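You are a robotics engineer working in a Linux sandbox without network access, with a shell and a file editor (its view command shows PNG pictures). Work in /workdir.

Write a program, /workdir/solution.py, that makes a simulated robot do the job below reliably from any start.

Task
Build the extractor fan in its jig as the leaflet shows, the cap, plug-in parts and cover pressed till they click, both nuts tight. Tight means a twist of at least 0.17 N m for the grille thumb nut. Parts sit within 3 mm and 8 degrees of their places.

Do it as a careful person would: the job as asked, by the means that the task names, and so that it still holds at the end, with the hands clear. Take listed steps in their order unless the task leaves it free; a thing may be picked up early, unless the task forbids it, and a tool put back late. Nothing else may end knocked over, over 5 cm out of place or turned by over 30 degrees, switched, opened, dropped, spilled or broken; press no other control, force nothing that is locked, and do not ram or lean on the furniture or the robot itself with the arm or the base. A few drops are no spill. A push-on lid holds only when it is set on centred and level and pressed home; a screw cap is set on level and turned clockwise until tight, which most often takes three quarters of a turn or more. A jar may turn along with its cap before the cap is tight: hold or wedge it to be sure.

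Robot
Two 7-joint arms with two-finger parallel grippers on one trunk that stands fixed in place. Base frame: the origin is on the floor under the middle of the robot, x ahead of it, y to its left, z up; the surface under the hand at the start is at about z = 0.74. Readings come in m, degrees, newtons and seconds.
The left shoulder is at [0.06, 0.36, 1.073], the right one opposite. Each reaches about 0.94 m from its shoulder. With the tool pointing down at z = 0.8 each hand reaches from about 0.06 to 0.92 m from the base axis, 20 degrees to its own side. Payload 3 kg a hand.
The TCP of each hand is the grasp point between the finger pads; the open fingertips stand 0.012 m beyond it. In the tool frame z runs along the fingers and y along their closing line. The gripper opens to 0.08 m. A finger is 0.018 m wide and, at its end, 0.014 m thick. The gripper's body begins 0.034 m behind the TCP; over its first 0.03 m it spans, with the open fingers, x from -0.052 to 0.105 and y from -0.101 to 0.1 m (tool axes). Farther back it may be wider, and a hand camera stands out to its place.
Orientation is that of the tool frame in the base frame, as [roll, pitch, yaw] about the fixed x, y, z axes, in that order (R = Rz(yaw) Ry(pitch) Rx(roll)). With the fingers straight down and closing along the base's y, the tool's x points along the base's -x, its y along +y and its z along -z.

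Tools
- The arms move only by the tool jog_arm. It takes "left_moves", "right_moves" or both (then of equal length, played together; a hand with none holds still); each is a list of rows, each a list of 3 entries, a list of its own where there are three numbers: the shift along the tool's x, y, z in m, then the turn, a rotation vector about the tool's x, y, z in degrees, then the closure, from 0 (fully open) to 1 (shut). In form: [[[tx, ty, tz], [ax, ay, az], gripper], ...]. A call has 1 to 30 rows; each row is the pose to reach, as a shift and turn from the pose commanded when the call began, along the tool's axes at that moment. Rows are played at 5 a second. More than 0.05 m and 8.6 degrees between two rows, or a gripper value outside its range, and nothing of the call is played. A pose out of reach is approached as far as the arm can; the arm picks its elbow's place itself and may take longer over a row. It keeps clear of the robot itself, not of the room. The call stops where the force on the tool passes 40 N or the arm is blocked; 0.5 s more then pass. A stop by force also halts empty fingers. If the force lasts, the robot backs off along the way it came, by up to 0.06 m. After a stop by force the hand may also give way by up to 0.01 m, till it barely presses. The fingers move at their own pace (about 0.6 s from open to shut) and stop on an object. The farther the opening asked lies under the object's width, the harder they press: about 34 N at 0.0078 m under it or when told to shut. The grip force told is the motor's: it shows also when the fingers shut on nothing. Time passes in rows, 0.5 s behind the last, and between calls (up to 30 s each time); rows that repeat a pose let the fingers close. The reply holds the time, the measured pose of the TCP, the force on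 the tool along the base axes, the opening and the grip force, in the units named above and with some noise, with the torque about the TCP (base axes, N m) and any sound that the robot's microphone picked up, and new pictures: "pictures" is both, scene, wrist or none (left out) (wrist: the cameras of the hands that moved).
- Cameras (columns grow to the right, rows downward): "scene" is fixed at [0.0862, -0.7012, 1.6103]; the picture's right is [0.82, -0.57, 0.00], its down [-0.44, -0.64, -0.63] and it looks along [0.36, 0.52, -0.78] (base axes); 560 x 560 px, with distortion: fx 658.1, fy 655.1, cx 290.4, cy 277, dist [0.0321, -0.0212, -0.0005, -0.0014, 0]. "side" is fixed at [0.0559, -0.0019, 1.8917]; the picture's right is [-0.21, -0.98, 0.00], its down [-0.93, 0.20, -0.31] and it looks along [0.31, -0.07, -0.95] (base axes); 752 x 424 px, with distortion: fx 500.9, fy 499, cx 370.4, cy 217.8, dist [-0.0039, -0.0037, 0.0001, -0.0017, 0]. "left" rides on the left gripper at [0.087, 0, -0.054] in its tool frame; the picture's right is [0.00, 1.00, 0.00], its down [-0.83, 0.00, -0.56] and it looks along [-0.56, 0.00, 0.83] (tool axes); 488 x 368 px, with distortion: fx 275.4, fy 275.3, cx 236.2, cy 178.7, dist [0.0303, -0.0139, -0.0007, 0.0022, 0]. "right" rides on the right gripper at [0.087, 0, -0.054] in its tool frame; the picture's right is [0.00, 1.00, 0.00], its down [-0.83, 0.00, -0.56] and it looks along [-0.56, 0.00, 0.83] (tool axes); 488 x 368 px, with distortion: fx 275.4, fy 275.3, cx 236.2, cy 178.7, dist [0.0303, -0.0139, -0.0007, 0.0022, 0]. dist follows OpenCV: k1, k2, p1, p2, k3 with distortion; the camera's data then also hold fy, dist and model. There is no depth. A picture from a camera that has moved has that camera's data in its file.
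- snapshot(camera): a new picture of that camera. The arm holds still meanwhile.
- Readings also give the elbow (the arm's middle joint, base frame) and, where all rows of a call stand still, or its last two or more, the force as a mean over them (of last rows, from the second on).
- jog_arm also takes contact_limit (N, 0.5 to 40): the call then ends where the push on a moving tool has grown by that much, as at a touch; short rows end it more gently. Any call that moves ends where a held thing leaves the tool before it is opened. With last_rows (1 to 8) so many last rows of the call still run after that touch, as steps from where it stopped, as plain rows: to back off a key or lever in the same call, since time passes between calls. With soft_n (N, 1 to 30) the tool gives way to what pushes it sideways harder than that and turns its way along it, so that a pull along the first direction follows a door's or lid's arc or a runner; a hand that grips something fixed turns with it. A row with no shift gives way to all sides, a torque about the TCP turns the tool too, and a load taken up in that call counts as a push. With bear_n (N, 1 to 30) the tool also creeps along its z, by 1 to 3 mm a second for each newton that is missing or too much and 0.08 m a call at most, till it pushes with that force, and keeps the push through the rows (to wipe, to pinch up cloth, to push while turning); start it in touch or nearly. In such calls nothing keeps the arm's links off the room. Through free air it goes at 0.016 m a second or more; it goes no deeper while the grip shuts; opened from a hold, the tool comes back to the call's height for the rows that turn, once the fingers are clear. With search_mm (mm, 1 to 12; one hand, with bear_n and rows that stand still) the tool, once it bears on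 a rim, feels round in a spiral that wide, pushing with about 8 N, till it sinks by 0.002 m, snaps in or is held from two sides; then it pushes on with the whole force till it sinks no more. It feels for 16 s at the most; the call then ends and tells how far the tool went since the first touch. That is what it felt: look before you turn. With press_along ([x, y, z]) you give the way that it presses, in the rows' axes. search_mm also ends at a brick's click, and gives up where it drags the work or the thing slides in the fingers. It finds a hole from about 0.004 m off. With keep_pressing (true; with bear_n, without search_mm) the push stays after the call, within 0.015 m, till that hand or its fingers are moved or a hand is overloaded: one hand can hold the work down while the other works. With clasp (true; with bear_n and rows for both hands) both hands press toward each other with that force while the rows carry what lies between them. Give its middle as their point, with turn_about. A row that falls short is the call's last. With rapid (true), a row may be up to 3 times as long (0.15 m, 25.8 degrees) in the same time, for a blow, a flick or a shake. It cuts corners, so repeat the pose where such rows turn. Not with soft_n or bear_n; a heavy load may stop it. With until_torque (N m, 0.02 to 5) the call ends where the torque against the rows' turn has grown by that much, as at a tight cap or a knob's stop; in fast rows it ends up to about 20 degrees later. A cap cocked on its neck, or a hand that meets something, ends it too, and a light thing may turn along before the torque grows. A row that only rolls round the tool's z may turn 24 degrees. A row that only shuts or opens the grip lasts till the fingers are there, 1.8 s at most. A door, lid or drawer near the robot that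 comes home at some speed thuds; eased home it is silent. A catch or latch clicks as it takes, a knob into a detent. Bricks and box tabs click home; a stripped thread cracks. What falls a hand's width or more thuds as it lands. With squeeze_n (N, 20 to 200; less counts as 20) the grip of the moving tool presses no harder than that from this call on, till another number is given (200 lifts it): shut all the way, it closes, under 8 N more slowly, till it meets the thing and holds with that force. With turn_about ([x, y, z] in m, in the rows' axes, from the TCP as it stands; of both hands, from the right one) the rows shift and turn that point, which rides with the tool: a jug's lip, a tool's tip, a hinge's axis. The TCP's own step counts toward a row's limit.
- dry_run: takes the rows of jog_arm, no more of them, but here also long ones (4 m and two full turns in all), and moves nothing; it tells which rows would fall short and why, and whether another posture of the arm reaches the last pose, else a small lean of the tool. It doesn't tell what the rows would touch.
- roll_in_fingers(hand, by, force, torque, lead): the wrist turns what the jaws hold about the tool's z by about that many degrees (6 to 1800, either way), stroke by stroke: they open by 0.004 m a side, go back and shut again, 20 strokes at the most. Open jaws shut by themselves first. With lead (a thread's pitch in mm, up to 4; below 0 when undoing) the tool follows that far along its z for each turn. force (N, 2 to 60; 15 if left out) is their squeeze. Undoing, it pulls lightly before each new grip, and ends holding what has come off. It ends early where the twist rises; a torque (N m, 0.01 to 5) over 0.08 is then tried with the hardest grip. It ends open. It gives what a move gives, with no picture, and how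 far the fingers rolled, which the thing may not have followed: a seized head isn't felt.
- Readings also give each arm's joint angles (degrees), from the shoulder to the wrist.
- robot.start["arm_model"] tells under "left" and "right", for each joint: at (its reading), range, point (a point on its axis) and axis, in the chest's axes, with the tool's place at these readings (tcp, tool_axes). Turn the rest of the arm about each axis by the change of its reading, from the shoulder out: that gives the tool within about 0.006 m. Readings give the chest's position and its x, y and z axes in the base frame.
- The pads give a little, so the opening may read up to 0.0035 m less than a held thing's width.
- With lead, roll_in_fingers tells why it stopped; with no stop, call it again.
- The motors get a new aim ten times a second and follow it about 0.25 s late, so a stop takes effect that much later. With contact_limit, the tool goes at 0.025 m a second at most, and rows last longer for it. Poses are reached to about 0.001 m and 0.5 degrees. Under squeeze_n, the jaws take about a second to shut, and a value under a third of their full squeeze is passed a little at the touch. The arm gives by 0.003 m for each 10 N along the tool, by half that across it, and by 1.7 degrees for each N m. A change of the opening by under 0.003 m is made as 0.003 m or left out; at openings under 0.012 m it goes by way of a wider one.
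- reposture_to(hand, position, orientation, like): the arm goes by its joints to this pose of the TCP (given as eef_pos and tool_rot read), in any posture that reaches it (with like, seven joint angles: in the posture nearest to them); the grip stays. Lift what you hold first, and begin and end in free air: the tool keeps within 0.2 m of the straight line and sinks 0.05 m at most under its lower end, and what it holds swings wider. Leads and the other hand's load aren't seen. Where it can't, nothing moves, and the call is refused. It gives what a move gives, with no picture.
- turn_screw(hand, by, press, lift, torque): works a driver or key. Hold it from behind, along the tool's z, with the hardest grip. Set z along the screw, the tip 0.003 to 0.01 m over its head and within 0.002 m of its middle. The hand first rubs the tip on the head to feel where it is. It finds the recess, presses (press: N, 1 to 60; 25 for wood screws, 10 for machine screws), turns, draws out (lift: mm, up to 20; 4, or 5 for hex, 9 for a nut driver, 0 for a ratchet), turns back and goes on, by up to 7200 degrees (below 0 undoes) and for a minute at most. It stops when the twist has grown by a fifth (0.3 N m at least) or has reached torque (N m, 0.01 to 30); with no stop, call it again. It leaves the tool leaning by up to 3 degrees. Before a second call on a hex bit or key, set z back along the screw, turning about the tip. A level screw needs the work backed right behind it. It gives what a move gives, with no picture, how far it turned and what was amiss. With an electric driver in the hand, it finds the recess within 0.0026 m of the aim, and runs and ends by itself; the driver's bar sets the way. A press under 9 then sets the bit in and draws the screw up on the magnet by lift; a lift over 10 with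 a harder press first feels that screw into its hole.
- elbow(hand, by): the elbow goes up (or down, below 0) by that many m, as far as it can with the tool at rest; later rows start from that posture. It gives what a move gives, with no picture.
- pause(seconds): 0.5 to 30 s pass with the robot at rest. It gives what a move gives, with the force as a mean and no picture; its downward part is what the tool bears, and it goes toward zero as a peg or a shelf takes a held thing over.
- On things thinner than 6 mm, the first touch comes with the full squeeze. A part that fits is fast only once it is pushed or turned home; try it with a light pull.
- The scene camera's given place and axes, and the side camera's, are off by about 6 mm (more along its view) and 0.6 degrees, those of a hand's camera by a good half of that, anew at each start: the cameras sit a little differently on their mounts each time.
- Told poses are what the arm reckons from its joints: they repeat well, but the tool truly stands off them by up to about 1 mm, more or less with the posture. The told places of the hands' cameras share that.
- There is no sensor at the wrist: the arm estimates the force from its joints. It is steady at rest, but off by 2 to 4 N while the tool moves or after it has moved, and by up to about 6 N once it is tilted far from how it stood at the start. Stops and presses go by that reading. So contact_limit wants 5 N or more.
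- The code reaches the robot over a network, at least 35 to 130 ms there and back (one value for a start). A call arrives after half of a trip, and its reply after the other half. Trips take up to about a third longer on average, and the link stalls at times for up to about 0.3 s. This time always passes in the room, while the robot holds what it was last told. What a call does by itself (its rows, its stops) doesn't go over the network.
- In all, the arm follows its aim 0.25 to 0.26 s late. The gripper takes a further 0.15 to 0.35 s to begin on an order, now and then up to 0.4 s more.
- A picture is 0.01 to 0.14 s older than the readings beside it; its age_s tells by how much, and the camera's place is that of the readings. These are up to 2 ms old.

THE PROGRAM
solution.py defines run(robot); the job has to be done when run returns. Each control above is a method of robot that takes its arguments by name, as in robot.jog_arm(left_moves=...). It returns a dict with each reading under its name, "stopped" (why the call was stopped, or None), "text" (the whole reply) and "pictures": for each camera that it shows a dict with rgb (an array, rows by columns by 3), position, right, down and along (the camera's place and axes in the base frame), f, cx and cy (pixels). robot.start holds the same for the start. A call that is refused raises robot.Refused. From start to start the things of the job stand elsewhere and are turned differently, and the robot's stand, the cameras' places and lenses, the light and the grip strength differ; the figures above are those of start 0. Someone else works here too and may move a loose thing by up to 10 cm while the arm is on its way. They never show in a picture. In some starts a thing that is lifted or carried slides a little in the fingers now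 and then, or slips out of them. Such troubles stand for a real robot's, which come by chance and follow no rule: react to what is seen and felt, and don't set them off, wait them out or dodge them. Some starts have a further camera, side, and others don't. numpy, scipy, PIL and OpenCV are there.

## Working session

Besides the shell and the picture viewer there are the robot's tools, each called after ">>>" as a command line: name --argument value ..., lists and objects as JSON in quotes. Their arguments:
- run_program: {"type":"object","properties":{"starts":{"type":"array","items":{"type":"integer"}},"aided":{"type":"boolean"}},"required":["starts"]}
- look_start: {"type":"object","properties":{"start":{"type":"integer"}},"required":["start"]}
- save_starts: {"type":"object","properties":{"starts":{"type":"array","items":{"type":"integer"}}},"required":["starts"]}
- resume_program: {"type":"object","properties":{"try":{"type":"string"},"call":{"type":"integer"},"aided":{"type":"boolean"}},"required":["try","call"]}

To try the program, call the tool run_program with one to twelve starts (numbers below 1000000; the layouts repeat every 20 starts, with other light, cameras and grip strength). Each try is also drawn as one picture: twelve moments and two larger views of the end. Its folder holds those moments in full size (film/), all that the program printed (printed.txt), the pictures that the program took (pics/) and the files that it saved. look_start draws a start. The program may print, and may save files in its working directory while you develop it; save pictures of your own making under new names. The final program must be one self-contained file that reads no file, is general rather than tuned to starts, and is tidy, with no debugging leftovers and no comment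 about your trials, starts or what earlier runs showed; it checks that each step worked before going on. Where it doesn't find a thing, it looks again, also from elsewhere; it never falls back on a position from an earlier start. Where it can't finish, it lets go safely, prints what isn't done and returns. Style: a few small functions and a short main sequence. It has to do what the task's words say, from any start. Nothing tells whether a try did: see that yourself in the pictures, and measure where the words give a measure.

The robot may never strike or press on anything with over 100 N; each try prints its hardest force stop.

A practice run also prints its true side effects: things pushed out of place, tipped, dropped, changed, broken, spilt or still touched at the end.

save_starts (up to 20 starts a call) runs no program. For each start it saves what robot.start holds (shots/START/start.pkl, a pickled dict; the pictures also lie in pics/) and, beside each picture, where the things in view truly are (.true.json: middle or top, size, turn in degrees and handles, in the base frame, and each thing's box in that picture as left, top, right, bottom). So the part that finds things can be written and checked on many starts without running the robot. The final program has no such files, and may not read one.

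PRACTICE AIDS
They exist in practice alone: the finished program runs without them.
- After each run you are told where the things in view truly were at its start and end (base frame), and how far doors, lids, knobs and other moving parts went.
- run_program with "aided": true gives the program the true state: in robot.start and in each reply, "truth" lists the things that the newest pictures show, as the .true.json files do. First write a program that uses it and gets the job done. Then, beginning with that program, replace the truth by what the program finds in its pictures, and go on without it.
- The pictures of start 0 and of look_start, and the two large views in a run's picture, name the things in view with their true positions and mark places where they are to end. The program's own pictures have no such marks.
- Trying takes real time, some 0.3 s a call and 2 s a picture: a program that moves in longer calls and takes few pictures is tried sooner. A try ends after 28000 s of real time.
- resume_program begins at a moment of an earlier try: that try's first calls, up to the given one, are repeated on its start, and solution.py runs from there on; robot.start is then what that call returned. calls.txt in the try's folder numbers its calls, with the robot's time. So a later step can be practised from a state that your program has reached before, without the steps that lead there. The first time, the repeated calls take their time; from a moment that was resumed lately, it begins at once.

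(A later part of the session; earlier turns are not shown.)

>>> run_program --starts '[110,111,112,113,114,115,116,117,118,119]' --aided true

```text
start 110: the program ran to its end; ended at 1300 s after 581 calls; force stops 0; side effects: none; picture: runs/026_start110/film.png
truly, at the start (base frame, m): fan motor middle [0.519, 0.264, 0.775], turned -55.0 degrees; fan impeller middle [0.408, 0.188, 0.753], turned 135.0 degrees; capacitor middle [0.392, 0.048, 0.753], turned -86.0 degrees; grille spacer middle [0.726, -0.359, 0.755], turned 109.0 degrees; grille spacer middle [0.419, -0.346, 0.755], turned 43.0 degrees; fan grille middle [0.703, 0.303, 0.749], turned 46.0 degrees; shaft cap middle [0.354, 0.069, 0.747], turned 73.0 degrees; timer module middle [0.48, -0.182, 0.748], turned 38.0 degrees; damp sensor middle [0.355, -0.231, 0.748], turned 26.0 degrees; terminal block middle [0.482, -0.374, 0.747], turned 9.0 degrees; wiring cover middle [0.564, -0.239, 0.756], turned 176.0 degrees; grille thumb nut middle [0.396, -0.275, 0.747], turned 30.0 degrees; grille thumb nut middle [0.665, -0.096, 0.747], turned 10.0 degrees; fan housing middle [0.545, 0.0, 0.807], turned -90.0 degrees; extractor fan leaflet middle [0.84, -0.054, 0.873], turned -81.0 degrees
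truly, at the end (base frame, m): fan motor middle [0.545, 0.026, 0.797], turned -54.0 degrees; fan impeller middle [0.545, 0.026, 0.81], turned 136.0 degrees; capacitor middle [0.56, -0.069, 0.826], turned -86.0 degrees; grille spacer middle [0.594, -0.024, 0.828], turned -162.0 degrees; grille spacer middle [0.496, 0.074, 0.828], turned 146.0 degrees; fan grille middle [0.545, 0.025, 0.852], turned 90.0 degrees; shaft cap middle [0.545, 0.026, 0.83], turned 74.0 degrees; timer module middle [0.501, -0.069, 0.825], turned -91.0 degrees; damp sensor middle [0.53, -0.069, 0.825], turned -1.0 degrees; terminal block middle [0.591, -0.069, 0.825], turned -89.0 degrees; wiring cover middle [0.546, -0.069, 0.829], turned 90.0 degrees; grille thumb nut middle [0.496, 0.074, 0.855], turned -70.0 degrees; grille thumb nut middle [0.595, -0.024, 0.855], turned 92.0 degrees
Trying again: the impeller slipped out of the fingers.
Trying again: the impeller slipped out of the fingers.

start 111: the program ran to its end; ended at 271 s after 203 calls; force stops 0; side effects: fn sensor is still touched; picture: runs/026_start111/film.png
truly, at the start (base frame, m): fan motor middle [0.499, 0.196, 0.775], turned -89.0 degrees; fan impeller middle [0.32, -0.01, 0.753], turned -121.0 degrees; capacitor middle [0.4, -0.4, 0.753], turned 100.0 degrees; grille spacer middle [0.591, -0.239, 0.755], turned -58.0 degrees; grille spacer middle [0.362, -0.328, 0.755], turned 68.0 degrees; fan grille middle [0.357, 0.256, 0.749], turned -96.0 degrees; shaft cap middle [0.489, 0.336, 0.747], turned 68.0 degrees; timer module middle [0.427, -0.209, 0.748], turned 40.0 degrees; damp sensor middle [0.47, -0.138, 0.748], turned -20.0 degrees; terminal block middle [0.594, -0.149, 0.747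], turned 73.0 degrees; wiring cover middle [0.613, -0.385, 0.756], turned -99.0 degrees; grille thumb nut middle [0.37, -0.136, 0.747], turned 129.0 degrees; grille thumb nut middle [0.527, -0.19, 0.747], turned 59.0 degrees; fan housing middle [0.495, 0.0, 0.807], turned -90.0 degrees; extractor fan leaflet middle [0.787, -0.071, 0.873], turned -92.0 degrees
truly, at the end (base frame, m): fan motor middle [0.495, 0.025, 0.797], turned 179.0 degrees; fan impeller middle [0.495, 0.025, 0.81], turned -124.0 degrees; capacitor middle [0.4, -0.4, 0.753], turned 100.0 degrees; grille spacer middle [0.591, -0.239, 0.755], turned -58.0 degrees; grille spacer middle [0.362, -0.328, 0.755], turned 68.0 degrees; fan grille middle [0.357, 0.256, 0.749], turned -96.0 degrees; shaft cap middle [0.495, 0.025, 0.83], turned 68.0 degrees; timer module middle [0.427, -0.209, 0.748], turned 40.0 degrees; damp sensor middle [0.485, -0.516, 0.933], turned -44.0 degrees; terminal block middle [0.594, -0.149, 0.747], turned 73.0 degrees; wiring cover middle [0.613, -0.385, 0.756], turned -99.0 degrees; grille thumb nut middle [0.37, -0.136, 0.747], turned 129.0 degrees; grille thumb nut middle [0.527, -0.19, 0.747], turned 59.0 degrees
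Stopped: there is no room to put the damp sensor down. Not fitted: damp sensor, timer module, terminal block, capacitor, wiring cover, spacer, spacer, grille, thumb nut, thumb nut.

start 112: the program ran to its end; ended at 888 s after 550 calls; force stops 1, the hardest at 44 N; side effects: none; picture: runs/026_start112/film.png
truly, at the start (base frame, m): fan motor middle [0.457, 0.115, 0.775], turned 130.0 degrees; fan impeller middle [0.454, 0.273, 0.753], turned -109.0 degrees; capacitor middle [0.357, -0.262, 0.753], turned -64.0 degrees; grille spacer middle [0.478, -0.303, 0.755], turned -93.0 degrees; grille spacer middle [0.633, -0.45, 0.755], turned 99.0 degrees; fan grille middle [0.619, 0.243, 0.749], turned 172.0 degrees; shaft cap middle [0.671, -0.018, 0.747], turned -52.0 degrees; timer module middle [0.397, -0.019, 0.748], turned 92.0 degrees; damp sensor middle [0.415, -0.234, 0.748], turned -139.0 degrees; terminal block middle [0.479, -0.238, 0.747], turned 53.0 degrees; wiring cover middle [0.724, -0.268, 0.756], turned -88.0 degrees; grille thumb nut middle [0.552, -0.217, 0.747], turned 116.0 degrees; grille thumb nut middle [0.436, -0.385, 0.747], turned 30.0 degrees; fan housing middle [0.545, -0.05, 0.807], turned -90.0 degrees
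truly, at the end (base frame, m): fan motor middle [0.545, -0.026, 0.797], turned 124.0 degrees; fan impeller middle [0.545, -0.026, 0.81], turned 43.0 degrees; capacitor middle [0.559, -0.119, 0.826], turned -53.0 degrees; grille spacer middle [0.594, -0.075, 0.828], turned -3.0 degrees; grille spacer middle [0.497, 0.023, 0.828], turned 180.0 degrees; fan grille middle [0.545, -0.025, 0.852], turned 90.0 degrees; shaft cap middle [0.545, -0.026, 0.83], turned -53.0 degrees; timer module middle [0.501, -0.12, 0.825], turned -91.0 degrees; damp sensor middle [0.53, -0.12, 0.825], turned 92.0 degrees; terminal block middle [0.591, -0.12, 0.825], turned -90.0 degrees; wiring cover middle [0.546, -0.12, 0.829], turned -90.0 degrees; grille thumb nut middle [0.552, -0.217, 0.747], turned 116.0 degrees; grille thumb nut middle [0.436, -0.385, 0.747], turned 30.0 degrees
Trying again: the motor is not where it was.
Stopped: the grille stands 2 mm too high. Not fitted: grille, thumb nut, thumb nut.

start 113: the program ran to its end; ended at 1356 s after 610 calls; force stops 0; side effects: none; picture: runs/026_start113/film.png
truly, at the start (base frame, m): fan motor middle [0.548, 0.112, 0.775], turned 54.0 degrees; fan impeller middle [0.421, 0.385, 0.753], turned -145.0 degrees; capacitor middle [0.309, -0.387, 0.753], turned -130.0 degrees; grille spacer middle [0.403, -0.31, 0.755], turned -169.0 degrees; grille spacer middle [0.311, -0.073, 0.755], turned -144.0 degrees; fan grille middle [0.584, 0.301, 0.749], turned -161.0 degrees; shaft cap middle [0.516, 0.193, 0.747], turned -154.0 degrees; timer module middle [0.609, -0.299, 0.748], turned -5.0 degrees; damp sensor middle [0.602, -0.216, 0.748], turned 53.0 degrees; terminal block middle [0.424,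 -0.221, 0.747], turned -118.0 degrees; wiring cover middle [0.416, -0.39, 0.756], turned -63.0 degrees; grille thumb nut middle [0.557, -0.316, 0.747], turned -4.0 degrees; grille thumb nut middle [0.613, -0.153, 0.747], turned 76.0 degrees; fan housing middle [0.495, -0.05, 0.807], turned -90.0 degrees; extractor fan leaflet middle [0.768, -0.118, 0.873], turned -92.0 degrees
truly, at the end (base frame, m): fan motor middle [0.495, -0.025, 0.797], turned -10.0 degrees; fan impeller middle [0.496, -0.026, 0.81], turned 1.0 degrees; capacitor middle [0.51, -0.119, 0.826], turned 20.0 degrees; grille spacer middle [0.446, 0.024, 0.828], turned -105.0 degrees; grille spacer middle [0.545, -0.074, 0.828], turned 128.0 degrees; fan grille middle [0.495, -0.024, 0.852], turned 90.0 degrees; shaft cap middle [0.495, -0.025, 0.83], turned -151.0 degrees; timer module middle [0.451, -0.119, 0.825], turned -90.0 degrees; damp sensor middle [0.48, -0.119, 0.825], turned 91.0 degrees; terminal block middle [0.541, -0.119, 0.825], turned -90.0 degrees; wiring cover middle [0.496, -0.119, 0.829], turned -90.0 degrees; grille thumb nut middle [0.545, -0.074, 0.855], turned 73.0 degrees; grille thumb nut middle [0.446, 0.024, 0.855], turned 154.0 degrees
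Trying again: the timer module is not where it was.

start 114: the program ran to its end; ended at 1321 s after 596 calls; force stops 0; side effects: none; picture: runs/026_start114/film.png
truly, at the start (base frame, m): fan motor middle [0.372, 0.18, 0.775], turned 127.0 degrees; fan impeller middle [0.397, 0.35, 0.753], turned 102.0 degrees; capacitor middle [0.612, -0.147, 0.753], turned -6.0 degrees; grille spacer middle [0.75, -0.123, 0.755], turned -168.0 degrees; grille spacer middle [0.589, -0.256, 0.755], turned 162.0 degrees; fan grille middle [0.529, 0.279, 0.749], turned 2.0 degrees; shaft cap middle [0.4, 0.105, 0.747], turned 36.0 degrees; timer module middle [0.685, 0.015, 0.748], turned -67.0 degrees; damp sensor middle [0.743, 0.037, 0.748], turned -84.0 degrees; terminal block middle [0.537, -0.264, 0.747], turned -163.0 degrees; wiring cover middle [0.397, -0.316, 0.756], turned -36.0 degrees; grille thumb nut middle [0.53, -0.092, 0.747], turned 106.0 degrees; grille thumb nut middle [0.605, -0.104, 0.747], turned -120.0 degrees; fan housing middle [0.545, 0.05, 0.807], turned -90.0 degrees
truly, at the end (base frame, m): fan motor middle [0.545, 0.075, 0.797], turned 126.0 degrees; fan impeller middle [0.546, 0.076, 0.81], turned 89.0 degrees; capacitor middle [0.56, -0.019, 0.826], turned -79.0 degrees; grille spacer middle [0.595, 0.027, 0.828], turned -79.0 degrees; grille spacer middle [0.497, 0.125, 0.828], turned -84.0 degrees; fan grille middle [0.546, 0.076, 0.852], turned -90.0 degrees; shaft cap middle [0.545, 0.075, 0.83], turned 41.0 degrees; timer module middle [0.501, -0.018, 0.825], turned 90.0 degrees; damp sensor middle [0.53, -0.018, 0.825], turned 0.0 degrees; terminal block middle [0.591, -0.018, 0.825], turned 90.0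 degrees; wiring cover middle [0.546, -0.018, 0.829], turned -90.0 degrees; grille thumb nut middle [0.595, 0.027, 0.855], turned -41.0 degrees; grille thumb nut middle [0.497, 0.125, 0.855], turned -103.0 degrees
Trying again: the wiring cover slipped out of the fingers.
Trying again: the thumb nut is not where it was.

start 115: the program ran to its end; ended at 1183 s after 540 calls; force stops 0; side effects: none; picture: runs/026_start115/film.png
truly, at the start (base frame, m): fan motor middle [0.396, -0.104, 0.775], turned 33.0 degrees; fan impeller middle [0.441, 0.283, 0.753], turned -157.0 degrees; capacitor middle [0.407, -0.018, 0.753], turned 22.0 degrees; grille spacer middle [0.365, -0.248, 0.755], turned 8.0 degrees; grille spacer middle [0.411, -0.314, 0.755], turned 23.0 degrees; fan grille middle [0.647, 0.199, 0.749], turned 175.0 degrees; shaft cap middle [0.365, 0.147, 0.747], turned -138.0 degrees; timer module middle [0.626, -0.444, 0.748], turned -175.0 degrees; damp sensor middle [0.673, -0.317, 0.748], turned -133.0 degrees; terminal block middle [0.501, -0.231, 0.747], turned -149.0 degrees; wiring cover middle [0.589, -0.269, 0.756], turned 19.0 degrees; grille thumb nut middle [0.683, -0.185, 0.747], turned 148.0 degrees; grille thumb nut middle [0.434, -0.264, 0.747], turned -152.0 degrees; fan housing middle [0.545, -0.05, 0.807], turned -90.0 degrees; extractor fan leaflet middle [0.852, -0.129, 0.873], turned -86.0 degrees
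truly, at the end (base frame, m): fan motor middle [0.544, -0.026, 0.797], turned 34.0 degrees; fan impeller middle [0.544, -0.026, 0.81], turned -179.0 degrees; capacitor middle [0.558, -0.119, 0.826], turned -127.0 degrees; grille spacer middle [0.593, -0.074, 0.828], turned -83.0 degrees; grille spacer middle [0.496, 0.025, 0.828], turned 87.0 degrees; fan grille middle [0.544, -0.025, 0.852], turned 90.0 degrees; shaft cap middle [0.544, -0.026, 0.83], turned -136.0 degrees; timer module middle [0.499, -0.119, 0.825], turned -90.0 degrees; damp sensor middle [0.528, -0.119, 0.825], turned 1.0 degrees; terminal block middle [0.589, -0.119, 0.825], turned -91.0 degrees; wiring cover middle [0.544, -0.119, 0.829], turned -90.0 degrees; grille thumb nut middle [0.594, -0.074, 0.855], turned 77.0 degrees; grille thumb nut middle [0.496, 0.024, 0.855], turned -105.0 degrees

start 116: the program ran to its end; ended at 1150 s after 517 calls; force stops 0; side effects: none; picture: runs/026_start116/film.png
truly, at the start (base frame, m): fan motor middle [0.496, 0.163, 0.775], turned 9.0 degrees; fan impeller middle [0.594, 0.343, 0.753], turned -6.0 degrees; capacitor middle [0.567, -0.28, 0.753], turned 170.0 degrees; grille spacer middle [0.432, -0.306, 0.755], turned 74.0 degrees; grille spacer middle [0.401, -0.103, 0.755], turned 35.0 degrees; fan grille middle [0.746, 0.379, 0.749], turned 112.0 degrees; shaft cap middle [0.43, 0.088, 0.747], turned 176.0 degrees; timer module middle [0.582, -0.364, 0.748], turned -78.0 degrees; damp sensor middle [0.443, -0.191, 0.748], turned -121.0 degrees; terminal block middle [0.464, -0.103, 0.747], turned 31.0 degrees; wiring cover middle [0.811, -0.353, 0.756], turned 150.0 degrees; grille thumb nut middle [0.707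, -0.084, 0.747], turned 137.0 degrees; grille thumb nut middle [0.627, -0.231, 0.747], turned 157.0 degrees; fan housing middle [0.595, 0.0, 0.807], turned -90.0 degrees; extractor fan leaflet middle [0.916, 0.032, 0.873], turned -96.0 degrees
truly, at the end (base frame, m): fan motor middle [0.594, 0.025, 0.797], turned -78.0 degrees; fan impeller middle [0.595, 0.025, 0.81], turned 1.0 degrees; capacitor middle [0.609, -0.069, 0.826], turned 170.0 degrees; grille spacer middle [0.546, 0.074, 0.828], turned 103.0 degrees; grille spacer middle [0.644, -0.024, 0.828], turned 126.0 degrees; fan grille middle [0.595, 0.025, 0.852], turned 90.0 degrees; shaft cap middle [0.594, 0.025, 0.83], turned 177.0 degrees; damp sensor middle [0.578, -0.069, 0.825], turned 1.0 degrees; terminal block middle [0.639, -0.069, 0.825], turned -90.0 degrees; wiring cover middle [0.594, -0.069, 0.829], turned 90.0 degrees; grille thumb nut middle [0.546, 0.074, 0.855], turned -142.0 degrees; grille thumb nut middle [0.643, -0.024, 0.855], turned -171.0 degrees

start 117: the program ran to its end; ended at 438 s after 273 calls; force stops 1, the hardest at 40 N; side effects: none; picture: runs/026_start117/film.png
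truly, at the start (base frame, m): fan motor middle [0.663, 0.098, 0.775], turned -39.0 degrees; fan impeller middle [0.434, 0.27, 0.753], turned 167.0 degrees; capacitor middle [0.58, -0.255, 0.753], turned 147.0 degrees; grille spacer middle [0.422, -0.251, 0.755], turned 47.0 degrees; grille spacer middle [0.66, -0.264, 0.755], turned -168.0 degrees; fan grille middle [0.622, 0.274, 0.749], turned 89.0 degrees; shaft cap middle [0.498, 0.127, 0.747], turned 7.0 degrees; timer module middle [0.567, -0.334, 0.748], turned 136.0 degrees; damp sensor middle [0.402, -0.438, 0.748], turned 72.0 degrees; terminal block middle [0.528, -0.447, 0.747], turned -44.0 degrees; wiring cover middle [0.62, -0.435, 0.756], turned -44.0 degrees; grille thumb nut middle [0.356, -0.072, 0.747], turned -14.0 degrees; grille thumb nut middle [0.443, -0.334, 0.747], turned -146.0 degrees; fan housing middle [0.545, -0.05, 0.807], turned -90.0 degrees
truly, at the end (base frame, m): fan motor middle [0.545, -0.025, 0.797], turned -56.0 degrees; fan impeller middle [0.545, -0.025, 0.81], turned 131.0 degrees; capacitor middle [0.58, -0.255, 0.753], turned 147.0 degrees; grille spacer middle [0.422, -0.251, 0.755], turned 47.0 degrees; grille spacer middle [0.66, -0.264, 0.755], turned -168.0 degrees; fan grille middle [0.622, 0.274, 0.749], turned 89.0 degrees; shaft cap middle [0.545, -0.025, 0.83], turned -88.0 degrees; timer module middle [0.502, -0.564, 0.748], turned 180.0 degrees; damp sensor middle [0.529, -0.119, 0.825], turned 90.0 degrees; terminal block middle [0.528, -0.447, 0.747], turned -44.0 degrees; wiring cover middle [0.62, -0.435, 0.756], turned -44.0 degrees; grille thumb nut middle [0.356, -0.072, 0.747], turned -14.0 degrees; grille thumb nut middle [0.443, -0.334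, 0.747], turned -146.0 degrees; fan housing middle [0.545, -0.05, 0.807], turned -90.0 degrees
Trying again: the shaft cap is not where it was.
Trying again: the right hand fell short.
Trying again: the right hand fell short.
Trying again: the right hand fell short.
Trying again: the right hand fell short.
Trying again: the right hand fell short.
Trying again: the right hand fell short.
Stopped: the right hand fell short. Not fitted: timer module, terminal block, capacitor, wiring cover, spacer, spacer, grille, thumb nut, thumb nut.

start 118: the program ran to its end; ended at 1274 s after 572 calls; force stops 0; side effects: none; picture: runs/026_start118/film.png
truly, at the start (base frame, m): fan motor middle [0.426, 0.259, 0.775], turned 114.0 degrees; fan impeller middle [0.374, 0.393, 0.753], turned 59.0 degrees; capacitor middle [0.301, -0.242, 0.753], turned -85.0 degrees; grille spacer middle [0.581, -0.098, 0.755], turned 141.0 degrees; grille spacer middle [0.395, -0.417, 0.755], turned 108.0 degrees; fan grille middle [0.57, 0.425, 0.749], turned 84.0 degrees; shaft cap middle [0.631, 0.226, 0.747], turned 111.0 degrees; timer module middle [0.353, 0.089, 0.748], turned -72.0 degrees; damp sensor middle [0.534, -0.25, 0.748], turned 151.0 degrees; terminal block middle [0.662, -0.112, 0.747], turned -127.0 degrees; wiring cover middle [0.429, -0.336, 0.756], turned -96.0 degrees; grille thumb nut middle [0.629, -0.051, 0.747], turned -71.0 degrees; grille thumb nut middle [0.353, -0.139, 0.747], turned -84.0 degrees; fan housing middle [0.495, 0.05, 0.807], turned -90.0 degrees; extractor fan leaflet middle [0.806, 0.168, 0.873], turned -101.0 degrees
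truly, at the end (base frame, m): fan motor middle [0.495, 0.075, 0.797], turned 72.0 degrees; fan impeller middle [0.496, 0.074, 0.81], turned 10.0 degrees; capacitor middle [0.509, -0.019, 0.826], turned -82.0 degrees; grille spacer middle [0.544, 0.025, 0.828], turned -113.0 degrees; grille spacer middle [0.446, 0.124, 0.828], turned 45.0 degrees; fan grille middle [0.495, 0.075, 0.852], turned 90.0 degrees; shaft cap middle [0.495, 0.075, 0.83], turned 108.0 degrees; timer module middle [0.45, -0.019, 0.825], turned 90.0 degrees; damp sensor middle [0.479, -0.019, 0.825], turned 1.0 degrees; terminal block middle [0.54, -0.019, 0.825], turned -90.0 degrees; wiring cover middle [0.495, -0.019, 0.829], turned -90.0 degrees; grille thumb nut middle [0.544, 0.026, 0.855], turned -144.0 degrees; grille thumb nut middle [0.446, 0.124, 0.855], turned 176.0 degrees
Trying again: the motor slipped out of the fingers.
Trying again: the wiring cover slipped out of the fingers.

start 119: the program ran to its end; ended at 1266 s after 572 calls; force stops 0; side effects: none; picture: runs/026_start119/film.png
truly, at the start (base frame, m): fan motor middle [0.685, 0.222, 0.775], turned 50.0 degrees; fan impeller middle [0.598, 0.357, 0.753], turned -128.0 degrees; capacitor middle [0.527, -0.193, 0.753], turned 174.0 degrees; grille spacer middle [0.808, -0.079, 0.755], turned -149.0 degrees; grille spacer middle [0.511, -0.12, 0.755], turned 142.0 degrees; fan grille middle [0.808, 0.381, 0.749], turned -9.0 degrees; shaft cap middle [0.458, 0.0, 0.747], turned -55.0 degrees; timer module middle [0.577, -0.33, 0.748], turned -140.0 degrees; damp sensor middle [0.468, -0.363, 0.748], turned -103.0 degrees; terminal block middle [0.582, -0.136, 0.747], turned -166.0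 degrees; wiring cover middle [0.707, -0.174, 0.756], turned 27.0 degrees; grille thumb nut middle [0.504, -0.284, 0.747], turned 80.0 degrees; grille thumb nut middle [0.596, -0.391, 0.747], turned -63.0 degrees; fan housing middle [0.645, 0.05, 0.807], turned -90.0 degrees
truly, at the end (base frame, m): fan motor middle [0.645, 0.075, 0.797], turned 167.0 degrees; fan impeller middle [0.645, 0.074, 0.81], turned -136.0 degrees; capacitor middle [0.658, -0.019, 0.826], turned 169.0 degrees; grille spacer middle [0.694, 0.025, 0.828], turned -121.0 degrees; grille spacer middle [0.597, 0.125, 0.828], turned -136.0 degrees; fan grille middle [0.646, 0.075, 0.852], turned -91.0 degrees; shaft cap middle [0.645, 0.075, 0.83], turned -53.0 degrees; timer module middle [0.599, -0.018, 0.825], turned -90.0 degrees; damp sensor middle [0.628, -0.019, 0.825], turned 89.0 degrees; terminal block middle [0.689, -0.02, 0.825], turned 89.0 degrees; wiring cover middle [0.644, -0.019, 0.829], turned -91.0 degrees; grille thumb nut middle [0.694, 0.025, 0.855], turned 158.0 degrees; grille thumb nut middle [0.597, 0.125, 0.855], turned 14.0 degrees
Trying again: the timer module is not where it was.
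```

```bash
cd /workdir; echo ==111; grep -v "   \. " runs/026_start111/log.txt | sed -n '/PART damp/,$p' | cut -c1-250 | awk '/DRY/{n++; if(n>4 && n%15)next}1' | head -40; grep "   \. " runs/026_start111/log.txt | tail -3 | cut -c1-250
```

```text
==111
 228.3 PART damp sensor
 228.3 PLAN fetch 2 None None 
 228.3 PLAN fetch 2 None None 
 228.3 PLAN way_aside 64 None None 
 234.1 PLAN way_aside 2688 right [ 470.35 -142.87  759.88] twist 19 pitch -30 ease 1.00 bonus -0.43 
 240.3 SIGHT v034 damp sensor like [0.84] hits [0.96 0.96 0.96 0.58 0.94 0.97 0.57 0.99 0.58 0.93] up 0 moved [-0.03  0.11] err [ 0.1  1.2 -0.6] yaw -20.0 tilt 90
 245.1 GRIP v035 damp sensor [-0.29 -0.   -1.1 ] hit 0.94 err [-0.4  0.5 -0.5] yaw 93.0 tilt 90
 245.1 PLAN set_down 495 right [ 498.11 -495.38  760.21] twist 2 pitch -30 ease 1.00 bonus 3.29 
 256.3 PLAN fetch 2 right [ 503.8  -482.08  755.99] twist -113 pitch -30 ease 1.00 bonus 0.00 
 261.4 SIGHT v036 damp sensor like [0.73] hits [0.84 0.42 0.79 0.36 0.91 0.84 0.36 0.83 0.38 0.88] up -0 moved [-0.3  -0.24] err [ 0.6  0.6 -0.6] yaw -83.0 tilt 90
 261.4 LETTER v036 damp sensor up -0 2.538
 266.3 GRIP v037 damp sensor [-3.71 -0.   -0.01] hit 0.56 err [ 0.1 -2.5  1.2] yaw -176.0 tilt 90
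 266.3 DRY no right [ 508.81 -489.22  765.71] twist 1 pitch 52 ease 1.00 right hand would fall short: row 3, 4, 5, 6, 7, 8 (row 3: joint 5, 6 at its end (1 is at the shoulder); short by 0.021 m and 22.0 degrees; another posture of the arm reaches the
 266.3 DRY no right [ 504.   -486.45  765.71] twist 61 pitch 52 ease 1.00 right hand would fall short: row 3, 4, 5, 6, 7, 8, 9, 10 (row 3: joint 5, 6 at its end (1 is at the shoulder); short by 0.005 m and 7.0 degrees; another posture of the arm reac
 266.3 DRY no right [ 504.   -497.55  765.71] twist -118 pitch 52 ease 1.00 right hand would fall short: row 1, 2, 3, 4, 5 (row 1: joint 5, 6 at its end (1 is at the shoulder); short by 0.004 m and 2.0 degrees; another posture of the arm reaches the 
 266.3 DRY no right [ 506.78 -496.81  765.71] twist -88 pitch 52 ease 1.00 right hand would fall short: row 1, 2, 3, 4, 5 (row 1: joint 5, 6 at its end (1 is at the shoulder); short by 0.003 m and 2.0 degrees; another posture of the arm reaches the l
 266.3 DRY no right [ 530.78 -511.19  765.71] twist 33 pitch 52 ease 1.00 right hand would fall short: row 3, 4, 5, 6, 7, 8, 9 (row 3: joint 5, 6 at its end (1 is at the shoulder); short by 0.014 m and 16.0 degrees; another posture of the arm reaches
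 266.3 DRY no right [ 485.55 -540.    765.71] twist -22 pitch 52 ease 1.00 right hand would fall short: row 2, 3, 4, 5, 6, 7 (row 2: joint 5, 6 at its end (1 is at the shoulder); short by 0.01 m and 8.0 degrees; another posture of the arm reaches the
 266.3 PLAN set_down 461 None None 
 266.3 SETBACK Stuck there is no room to put the damp sensor down
 266.3 PLAN set_down 0 None None 
 271.1 END 3
 266.3    . r stay<view<measure_grip       [ 503.5 -482.2  756.6] [179.7, 30.0, 97.3] w15.1 F [0.5, -0.6, -2.2] miss [0.1 0.1 0.6] q [ 24  48 -21 114 144 -25 -56] 
 268.9    . r go<route<park                [ 503.2 -482.4  811. ] [179.8, 29.9, 97.3] w15.1 F [0.2, -0.6, -3.8] miss [-0.2 -0.1  0.6] q [ 22  39 -20 117 143 -30 -58] 
 271.1    . r go<route<park                [ 479.6 -510.7  943.6] [179.7, 16.4, 135.9] w15.1 F [0.1, 0.3, -2.7] miss [  29.6   29.3 -156.4] q [ -16   11    3  123  164  -33 -137] right hand out of reach, approached as far as the arm can: row 8 (row 8
```

```bash
cd /workdir; echo ==112; sed -n '/PART grille/,$p' runs/026_start112/log.txt | cut -c1-270 | tail -28; echo; for d in runs/026*; do grep -B3 "HOME grille" $d/log.txt | head -1 | cut -c1-200; done
```

```text
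==112
 853.1 SIGHT v088 grille like [0.84] hits [0.9 0.9 0.9 0.9 0.9 0.9 0.9 0.9 0.9 0.9] up 1 moved [0.18 1.23] err [-0.3  0.2 -0.6] yaw 172.0 tilt 0
 854.0    . l go<take<fetch                [618.6 242.8 784.6] [-179.9, -0.1, -143.0] w42.8 F [-0.9, 1.6, 1.6] miss [-0.1 -0.4  0.3] q [ 29  33 -16 121  19  28  36] 
 855.8    . l feel<take<fetch              [618.8 243.4 759.2] [-180.0, -0.1, -142.9] w42.8 F [0.6, 0.0, 2.1] miss [ 0.1  0.2 -0.1] q [ 28  37 -15 120  21  26  35] 
 857.5    . l stay<set_fingers<take        [618.6 243.3 759.2] [-179.9, -0.1, -143.3] w33.0 F [0.3, 0.1, 1.9] miss [-0.1  0.1 -0.1] q [ 28  37 -14 120  20  26  34] 
 858.2    . l stay<view<measure_grip       [618.6 243.3 759.2] [-179.9, -0.1, -143.3] w33.0 F [0.3, 0.1, 2.0] miss [-0.1  0.1 -0.1] q [ 28  37 -14 120  20  26  34] 
 858.2 GRIP v089 grille [ 0.24  0.28 -0.01] hit 0.86 err [ 0.3  0.4 -0.6] yaw 172.0 tilt 0
 859.7    . l go<route<set_in              [618.1 243.5 902.1] [-180.0, -0.2, -143.4] w33.0 F [0.3, 0.2, -0.9] miss [-0.6  0.3 -0. ] q [ 33  18 -22 123  11  41  41] 
 862.4    . l go<route<set_in              [544.4 -26.3 902.1] [-180.0, -0.1, 134.7] w33.0 F [-1.0, 0.7, -0.2] miss [-0.2 -0.5 -0. ] q [ 41  24  -3 112   1  44  -8] 
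 863.1    . l go<route<set_in              [544.7 -26.1 894.4] [-179.9, -0.1, 134.9] w33.0 F [0.0, -0.3, 0.2] miss [ 0.1 -0.3  0.3] q [ 41  25  -2 112   2  43  -8] 
 863.9    . l stay<view<measure_over_seat  [544.7 -26.  894.1] [-179.9, -0.1, 134.9] w33.0 F [0.1, -0.2, 0.0] miss [ 0.1 -0.1 -0.1] q [ 41  25  -2 112   2  43  -8] 
 863.9 HAND v090 grille housing [ 1.09 -0.79  0.07  0.07] held [-0.56 -0.75 -0.05  0.34 -0.05 -0.29] hits 1.0 0.74 err [ 0.5 -0.6  0.3] yaw 90.0 tilt 0
 864.9    . l go<set_in                    [545.8 -25.4 886.6] [179.6, -0.1, 134.4] w33.0 F [-0.6, -1.1, 0.7] miss [-0.   0.2 -0.5] q [ 41  26  -2 112   1  42  -8] 
 867.5    . l feel<set_in                  [546.1 -25.7 862.4] [179.6, 0.0, 134.4] w33.0 F [-0.1, 0.3, 1.7] miss [ 0.3 -0.1  4.3] q [ 41  28  -2 112   1  40  -8] stopped in row 10 (left hand): the force on the tool changed by as much as was asked; the commanded pose now
 869.7    . l stay<bear<set_in             [546.4 -26.  862.4] [179.7, 0.0, 134.4] w33.0 F [-1.5, 1.6, 7.5] miss [ 0.6 -0.4  0. ] q [ 41  29  -2 112   1  40  -8] 
 871.8    . l stay<ease_off<set_in         [546.  -25.4 862.4] [179.7, 0.0, 134.4] w33.0 F [0.0, -0.1, 1.3] miss [0.2 0.2 0. ] q [ 41  28  -2 112   1  40  -8] 
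 873.4    . l stay<set_fingers<let_go      [546.  -25.4 862.4] [179.7, 0.0, 134.4] w40.9 F [0.1, 0.1, 0.8] miss [0.2 0.2 0. ] q [ 41  28  -2 112   1  40  -8] 
 874.3    . l go<press_home<press_home     [545.7 -25.1 884.4] [179.6, 0.0, 134.4] w40.9 F [0.9, 0.7, 0.0] miss [-0.1  0.5  0.4] q [ 41  26  -2 112   1  42  -8] 
 875.8    . l stay<set_fingers<press_home  [545.7 -25.2 884.2] [179.6, 0.0, 134.4] w0.0 F [0.7, 0.5, 0.5] miss [-0.1  0.3  0.1] q [ 41  26  -2 112   1  42  -8] 
 876.6    . l go<press_home<press_home     [545.6 -26.9 882. ] [-179.9, -0.1, 134.4] w0.0 F [0.3, 0.3, 1.3] miss [-0.1 -0.7  0. ] q [ 40  26  -2 112   1  42  -8] 
 878.2    . l feel<press_home<press_home   [545.7 -27.2 874.4] [-179.9, -0.1, 134.4] w0.0 F [0.3, 0.8, 0.6] miss [ 0.  -1.   6.4] q [ 40  27  -2 111   1  41  -8] stopped in row 5 (left hand): the force on the tool changed by as much as was asked; the commanded pose now 
 880.3    . l stay<bear<press_home         [545.9 -27.2 874.3] [-179.9, 0.1, 134.4] w0.0 F [-0.9, 0.8, 7.4] miss [ 0.2 -1.  -0.1] q [ 40  27  -2 112   1  41  -8] 
 882.5    . l stay<ease_off<press_home     [545.5 -26.8 874.4] [-179.9, -0.1, 134.4] w0.0 F [-0.2, 1.1, 0.4] miss [-0.2 -0.6  0. ] q [ 40  27  -2 112   1  41  -8] 
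 883.4    . l go<press_home<press_home     [545.4 -26.7 890.8] [-179.9, -0.1, 134.4] w0.0 F [-0.1, 0.0, -0.7] miss [-0.3 -0.5 -1.2] q [ 40  26  -2 112   1  43  -8] 
 883.4 HOME grille clicked False
 883.4 SETBACK Stuck the grille stands 2 mm too high
 887.3    . l go<route<park                [ 450.6  539.7 1100. ] [179.8, 0.1, 179.9] w0.0 F [1.4, 0.9, 0.3] miss [ 0.6 -0.3  0. ] q [  6 -25 -27 137 -12  66 -15] 
 888.3    . l untangle<park                [ 450.2  539.7 1100.5] [179.8, 0.0, 179.9] w0.0 F [0.7, 0.9, 0.2] miss [ 0.  -0.2  0.5] q [ 14 -27 -35 137 -16  67 -11] 
 888.3 END 10

 833.8    . l stay<bear<press_home         [546.2  25.3 873. ] [-179.7, 0.1, 135.0] w0.0 F [-0.8, 1.6, 7.6] miss [ 0.5 -0.  -0.1] q [ 49  24 -15 118  10  39 -17] 
 880.3    . l stay<bear<press_home         [545.9 -27.2 874.3] [-179.9, 0.1, 134.4] w0.0 F [-0.9, 0.8, 7.4] miss [ 0.2 -1.  -0.1] q [ 40  27  -2 112   1  41  -8] 
 919.6    . l stay<bear<press_home         [495.6 -25.8 872.2] [180.0, 0.2, 135.0] w0.0 F [1.2, -0.7, 8.8] miss [ 0.3 -0.7  0. ] q [ 22  23  19 120 -12  38   5] 
 811.4    . l stay<bear<press_home         [544.4  75.5 872.8] [180.0, 0.3, 134.9] w0.0 F [-2.0, 0.2, 8.7] miss [ 0.8 -0.6  0. ] q [ 18  20  12 125  -7  36 -10] 
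 758.0    . l stay<bear<press_home         [546.7 -26.2 872.9] [179.8, 0.2, 134.6] w0.0 F [1.1, -0.9, 7.9] miss [ 0.5 -0.7  0. ] q [ 34  28   5 112  -4  41  -4] 
 743.1    . l stay<bear<press_home         [596.3  24.7 872.8] [-179.9, 0.2, 134.3] w0.0 F [-3.7, 3.2, 8.8] miss [0.6 0.2 0. ] q [ 20  30  13 109  -9  42  -8] 
 840.7    . l stay<bear<press_home         [496.2  74.  873. ] [-179.8, 0.1, 134.5] w0.0 F [-2.5, 1.3, 8.7] miss [ 0.6 -0.5 -0.1] q [ 37  14  -4 133   2  32 -14] 
 839.9    . l stay<bear<press_home         [644.7  73.5 873.1] [179.7, 0.3, 134.6] w0.0 F [-0.5, -0.7, 6.9] miss [ 0.1 -0.6 -0.1] q [ 24  32   2 104  -2  44 -18] 
```

```bash
cd /workdir; echo ==117; sed -n '/PART timer/,$p' runs/026_start117/log.txt | cut -c1-330 | grep -v DRY | tail -32
```

```text
==117
 406.9 LETTER v053 timer module up -0 0.930
 406.9 PLAN fetch 2 None None 
 406.9 PLAN fetch 2 None None 
 406.9 PLAN way_aside 64 right [ 565.62 -333.81  757.1 ] twist -91 pitch -20 ease 1.00 bonus -0.03 
 409.6    . r go<route<approach            [ 566.1 -333.9  801.3] [-179.9, 20.2, 137.4] w34.0 F [-0.9, 0.7, -2.7] miss [ 0.5 -0.1 -0.8] q [  25   38  -13  109  158  -25 -102] 
 410.4    . r stay<view<sight              [ 566.1 -333.1  801.6] [-179.9, 20.2, 137.4] w34.0 F [-0.6, 0.8, -2.2] miss [ 0.4  0.7 -0.3] q [  25   38  -13  109  158  -25 -102] 
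 410.4 SIGHT v054 timer module like [0.87] hits [0.99 0.97 0.99 0.97 0.97 0.99 0.97 0.99 0.96 0.97] up -0 moved [ 0.15 -0.1 ] err [ 0.  -1.1  0.1] yaw 136.0 tilt 90
 411.3    . r go<take<move_aside           [ 565.9 -333.3  782.1] [-179.9, 20.2, 136.9] w34.0 F [-0.1, 1.4, -0.9] miss [0.1 0.6 0. ] q [  25   41  -13  108  157  -23 -100] 
 413.1    . r feel<take<move_aside         [ 565.5 -334.1  756.3] [-179.9, 20.1, 136.9] w34.0 F [-1.1, -0.3, -0.2] miss [-0.3 -0.2 -0.8] q [ 21  43  -5 109 141 -22 -84] 
 414.5    . r stay<set_fingers<take        [ 565.5 -333.7  756.4] [-179.9, 20.1, 136.9] w23.2 F [-1.0, -0.5, -0.7] miss [-0.3  0.2 -0.7] q [ 21  43  -6 109 141 -22 -84] 
 415.3    . r stay<view<measure_grip       [ 565.5 -333.7  756.4] [-179.9, 20.1, 136.9] w23.2 F [-1.0, -0.5, -0.7] miss [-0.3  0.2 -0.7] q [ 21  43  -6 109 141 -22 -84] 
 415.3 GRIP v055 timer module [-0.95 -0.01 -0.13] hit 0.68 err [ 0.6 -1.7  0.5] yaw 137.0 tilt 90
 415.3 PLAN set_down 528 right [ 481.46 -566.54  756.11] twist 101 pitch -20 ease 1.00 bonus 3.28 
 417.3    . r go<route<set_down            [ 565.4 -333.5  807.7] [-179.9, 19.8, 137.0] w23.2 F [0.2, 0.0, -1.4] miss [-0.4  0.4 -0.4] q [ 16  36   0 111 142 -28 -88] 
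 420.3    . r go<route<set_down            [ 533.1 -468.7  807.7] [-179.7, 20.2, -134.0] w23.2 F [-2.7, -0.1, -0.1] miss [45.2 88.3 -0.4] q [ -65   51   58  114  134  -32 -209] right hand out of reach, approached as far as the arm can: row 12 (row 12: joint 6, 7 at its end (1 is at the shoulder); short by 0.006 m and 4.0 degrees
 421.1    . r go<route<set_down            [ 530.3 -466.9  806.3] [-179.2, 20.3, -132.4] w23.2 F [-0.2, -0.1, 0.6] miss [48.8 99.6 -1.8] q [ -65   51   58  115  133  -32 -210] right hand out of reach, approached as far as the arm can: row 1 (row 1: joint 6, 7 at its end (1 is at the shoulder); short by 0.009 m and 7.0 degrees)
 421.1 SETBACK Setback the right hand fell short
 421.1 PLAN set_down 549 right [ 501.03 -563.99  756.11] twist -20 pitch -20 ease 1.00 bonus 0.00 
 422.3    . r go<route<set_down            [ 530.1 -467.2  808.1] [-179.2, 20.2, -132.4] w23.2 F [-1.0, -0.3, -1.6] miss [-0.2 -0.3  0.2] q [ -65   51   59  115  133  -32 -210] 
 424.3    . r go<route<set_down            [ 501.2 -564.7  809.1] [-179.9, 20.1, 179.9] w23.2 F [-0.3, 0.4, -2.1] miss [ 0.2 -0.7  1.2] q [ -58   34   39  122  136  -17 -167] 
 425.9    . r go<route<set_down            [ 500.1 -564.7  771.4] [-179.9, 20.1, -180.0] w23.2 F [-0.9, 0.0, -1.5] miss [-0.9 -0.7  0.3] q [ -50   36   31  122  133  -12 -162] 
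 428.7    . r feel<set_down<free_hands     [ 501.1 -564.3  756.6] [-179.9, 20.1, -180.0] w23.2 F [-0.4, -0.8, 0.2] miss [ 0.1 -0.3  5.5] q [ -47   37   27  121  132  -10 -161] stopped in row 11 (right hand): the force on the tool changed by as much as was asked; the commanded pose now lies on the row's line, as far along as the 
 430.3    . r stay<set_fingers<let_go      [ 501.  -564.4  756.5] [-179.9, 20.1, -180.0] w33.1 F [-0.4, -1.2, 1.0] miss [-0.  -0.4 -0.1] q [ -47   37   27  121  132  -10 -161] 
 431.5    . r go<set_down<free_hands       [ 495.6 -564.7  800.9] [-179.8, 20.1, -180.0] w33.1 F [-2.2, 0.0, -1.5] miss [-0.2 -0.7  0.2] q [ -58   33   39  124  132  -15 -162] 
 432.3    . r go<route<look_over           [ 495.4 -564.5  805.8] [-179.9, 20.1, -180.0] w33.1 F [-3.2, -0.1, -2.4] miss [-0.4 -0.3 -0.1] q [ -59   33   40  124  132  -16 -162] 
 433.9    . r go<route<look_over           [ 560.  -493.   862.3] [180.0, 12.3, -179.8] w33.1 F [-1.0, -0.5, -1.5] miss [-106.1 -383.  -209.5] q [ -33   33   22  105  164  -33 -183] right hand out of reach, approached as far as the arm can: row 4 (row 4: joint 5, 6 at its end (1 is at the shoulder); short by 0.029 m and 2.0 degr
 434.7    . r go<route<look_over           [ 560.  -491.1  862.7] [180.0, 12.4, -179.8] w33.1 F [-0.1, -2.8, -0.8] miss [-106.1 -261.1 -209.1] q [ -33   33   22  105  164  -33 -182] right hand out of reach, approached as far as the arm can: row 1 (row 1: joint 5, 6 at its end (1 is at the shoulder); short by 0.035 m and 3.0 degr
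 435.6    . r go<route<look_over           [ 561.  -488.4  863.8] [180.0, 12.4, -179.8] w33.1 F [-1.5, -1.7, -1.7] miss [-105.1 -338.4 -208. ] q [ -32   32   22  105  164  -33 -182] right hand out of reach, approached as far as the arm can: row 1 (row 1: joint 5, 6 at its end (1 is at the shoulder); short by 0.036 m and 3.0 degr
 436.4    . r go<route<look_over           [ 562.1 -485.1  865.7] [-179.7, 12.8, -179.8] w33.1 F [-0.7, -1.5, -0.6] miss [-104.  -295.1 -206.1] q [ -32   32   22  106  164  -33 -181] right hand out of reach, approached as far as the arm can: row 1 (row 1: joint 5, 6 at its end (1 is at the shoulder); short by 0.033 m and 3.0 deg
 437.2    . r go<route<look_over           [ 563.7 -481.2  866.7] [-179.7, 12.8, -179.8] w33.1 F [-0.8, -0.6, -1.9] miss [-102.4 -371.2 -205.1] q [ -31   32   22  106  163  -33 -181] right hand out of reach, approached as far as the arm can: row 1 (row 1: joint 5, 6 at its end (1 is at the shoulder); short by 0.034 m and 3.0 deg
 438.1    . r go<route<park                [ 557.8 -483.4  874.4] [-179.4, 13.2, 179.8] w33.1 F [-1.5, -0.2, -2.2] miss [ 107.8   56.6 -225.6] q [ -32   30   23  107  164  -32 -180] right hand out of reach, approached as far as the arm can: row 1 (row 1: joint 5, 6 at its end (1 is at the shoulder); short by 0.035 m and 2.0 degr
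 438.1 END 4
```

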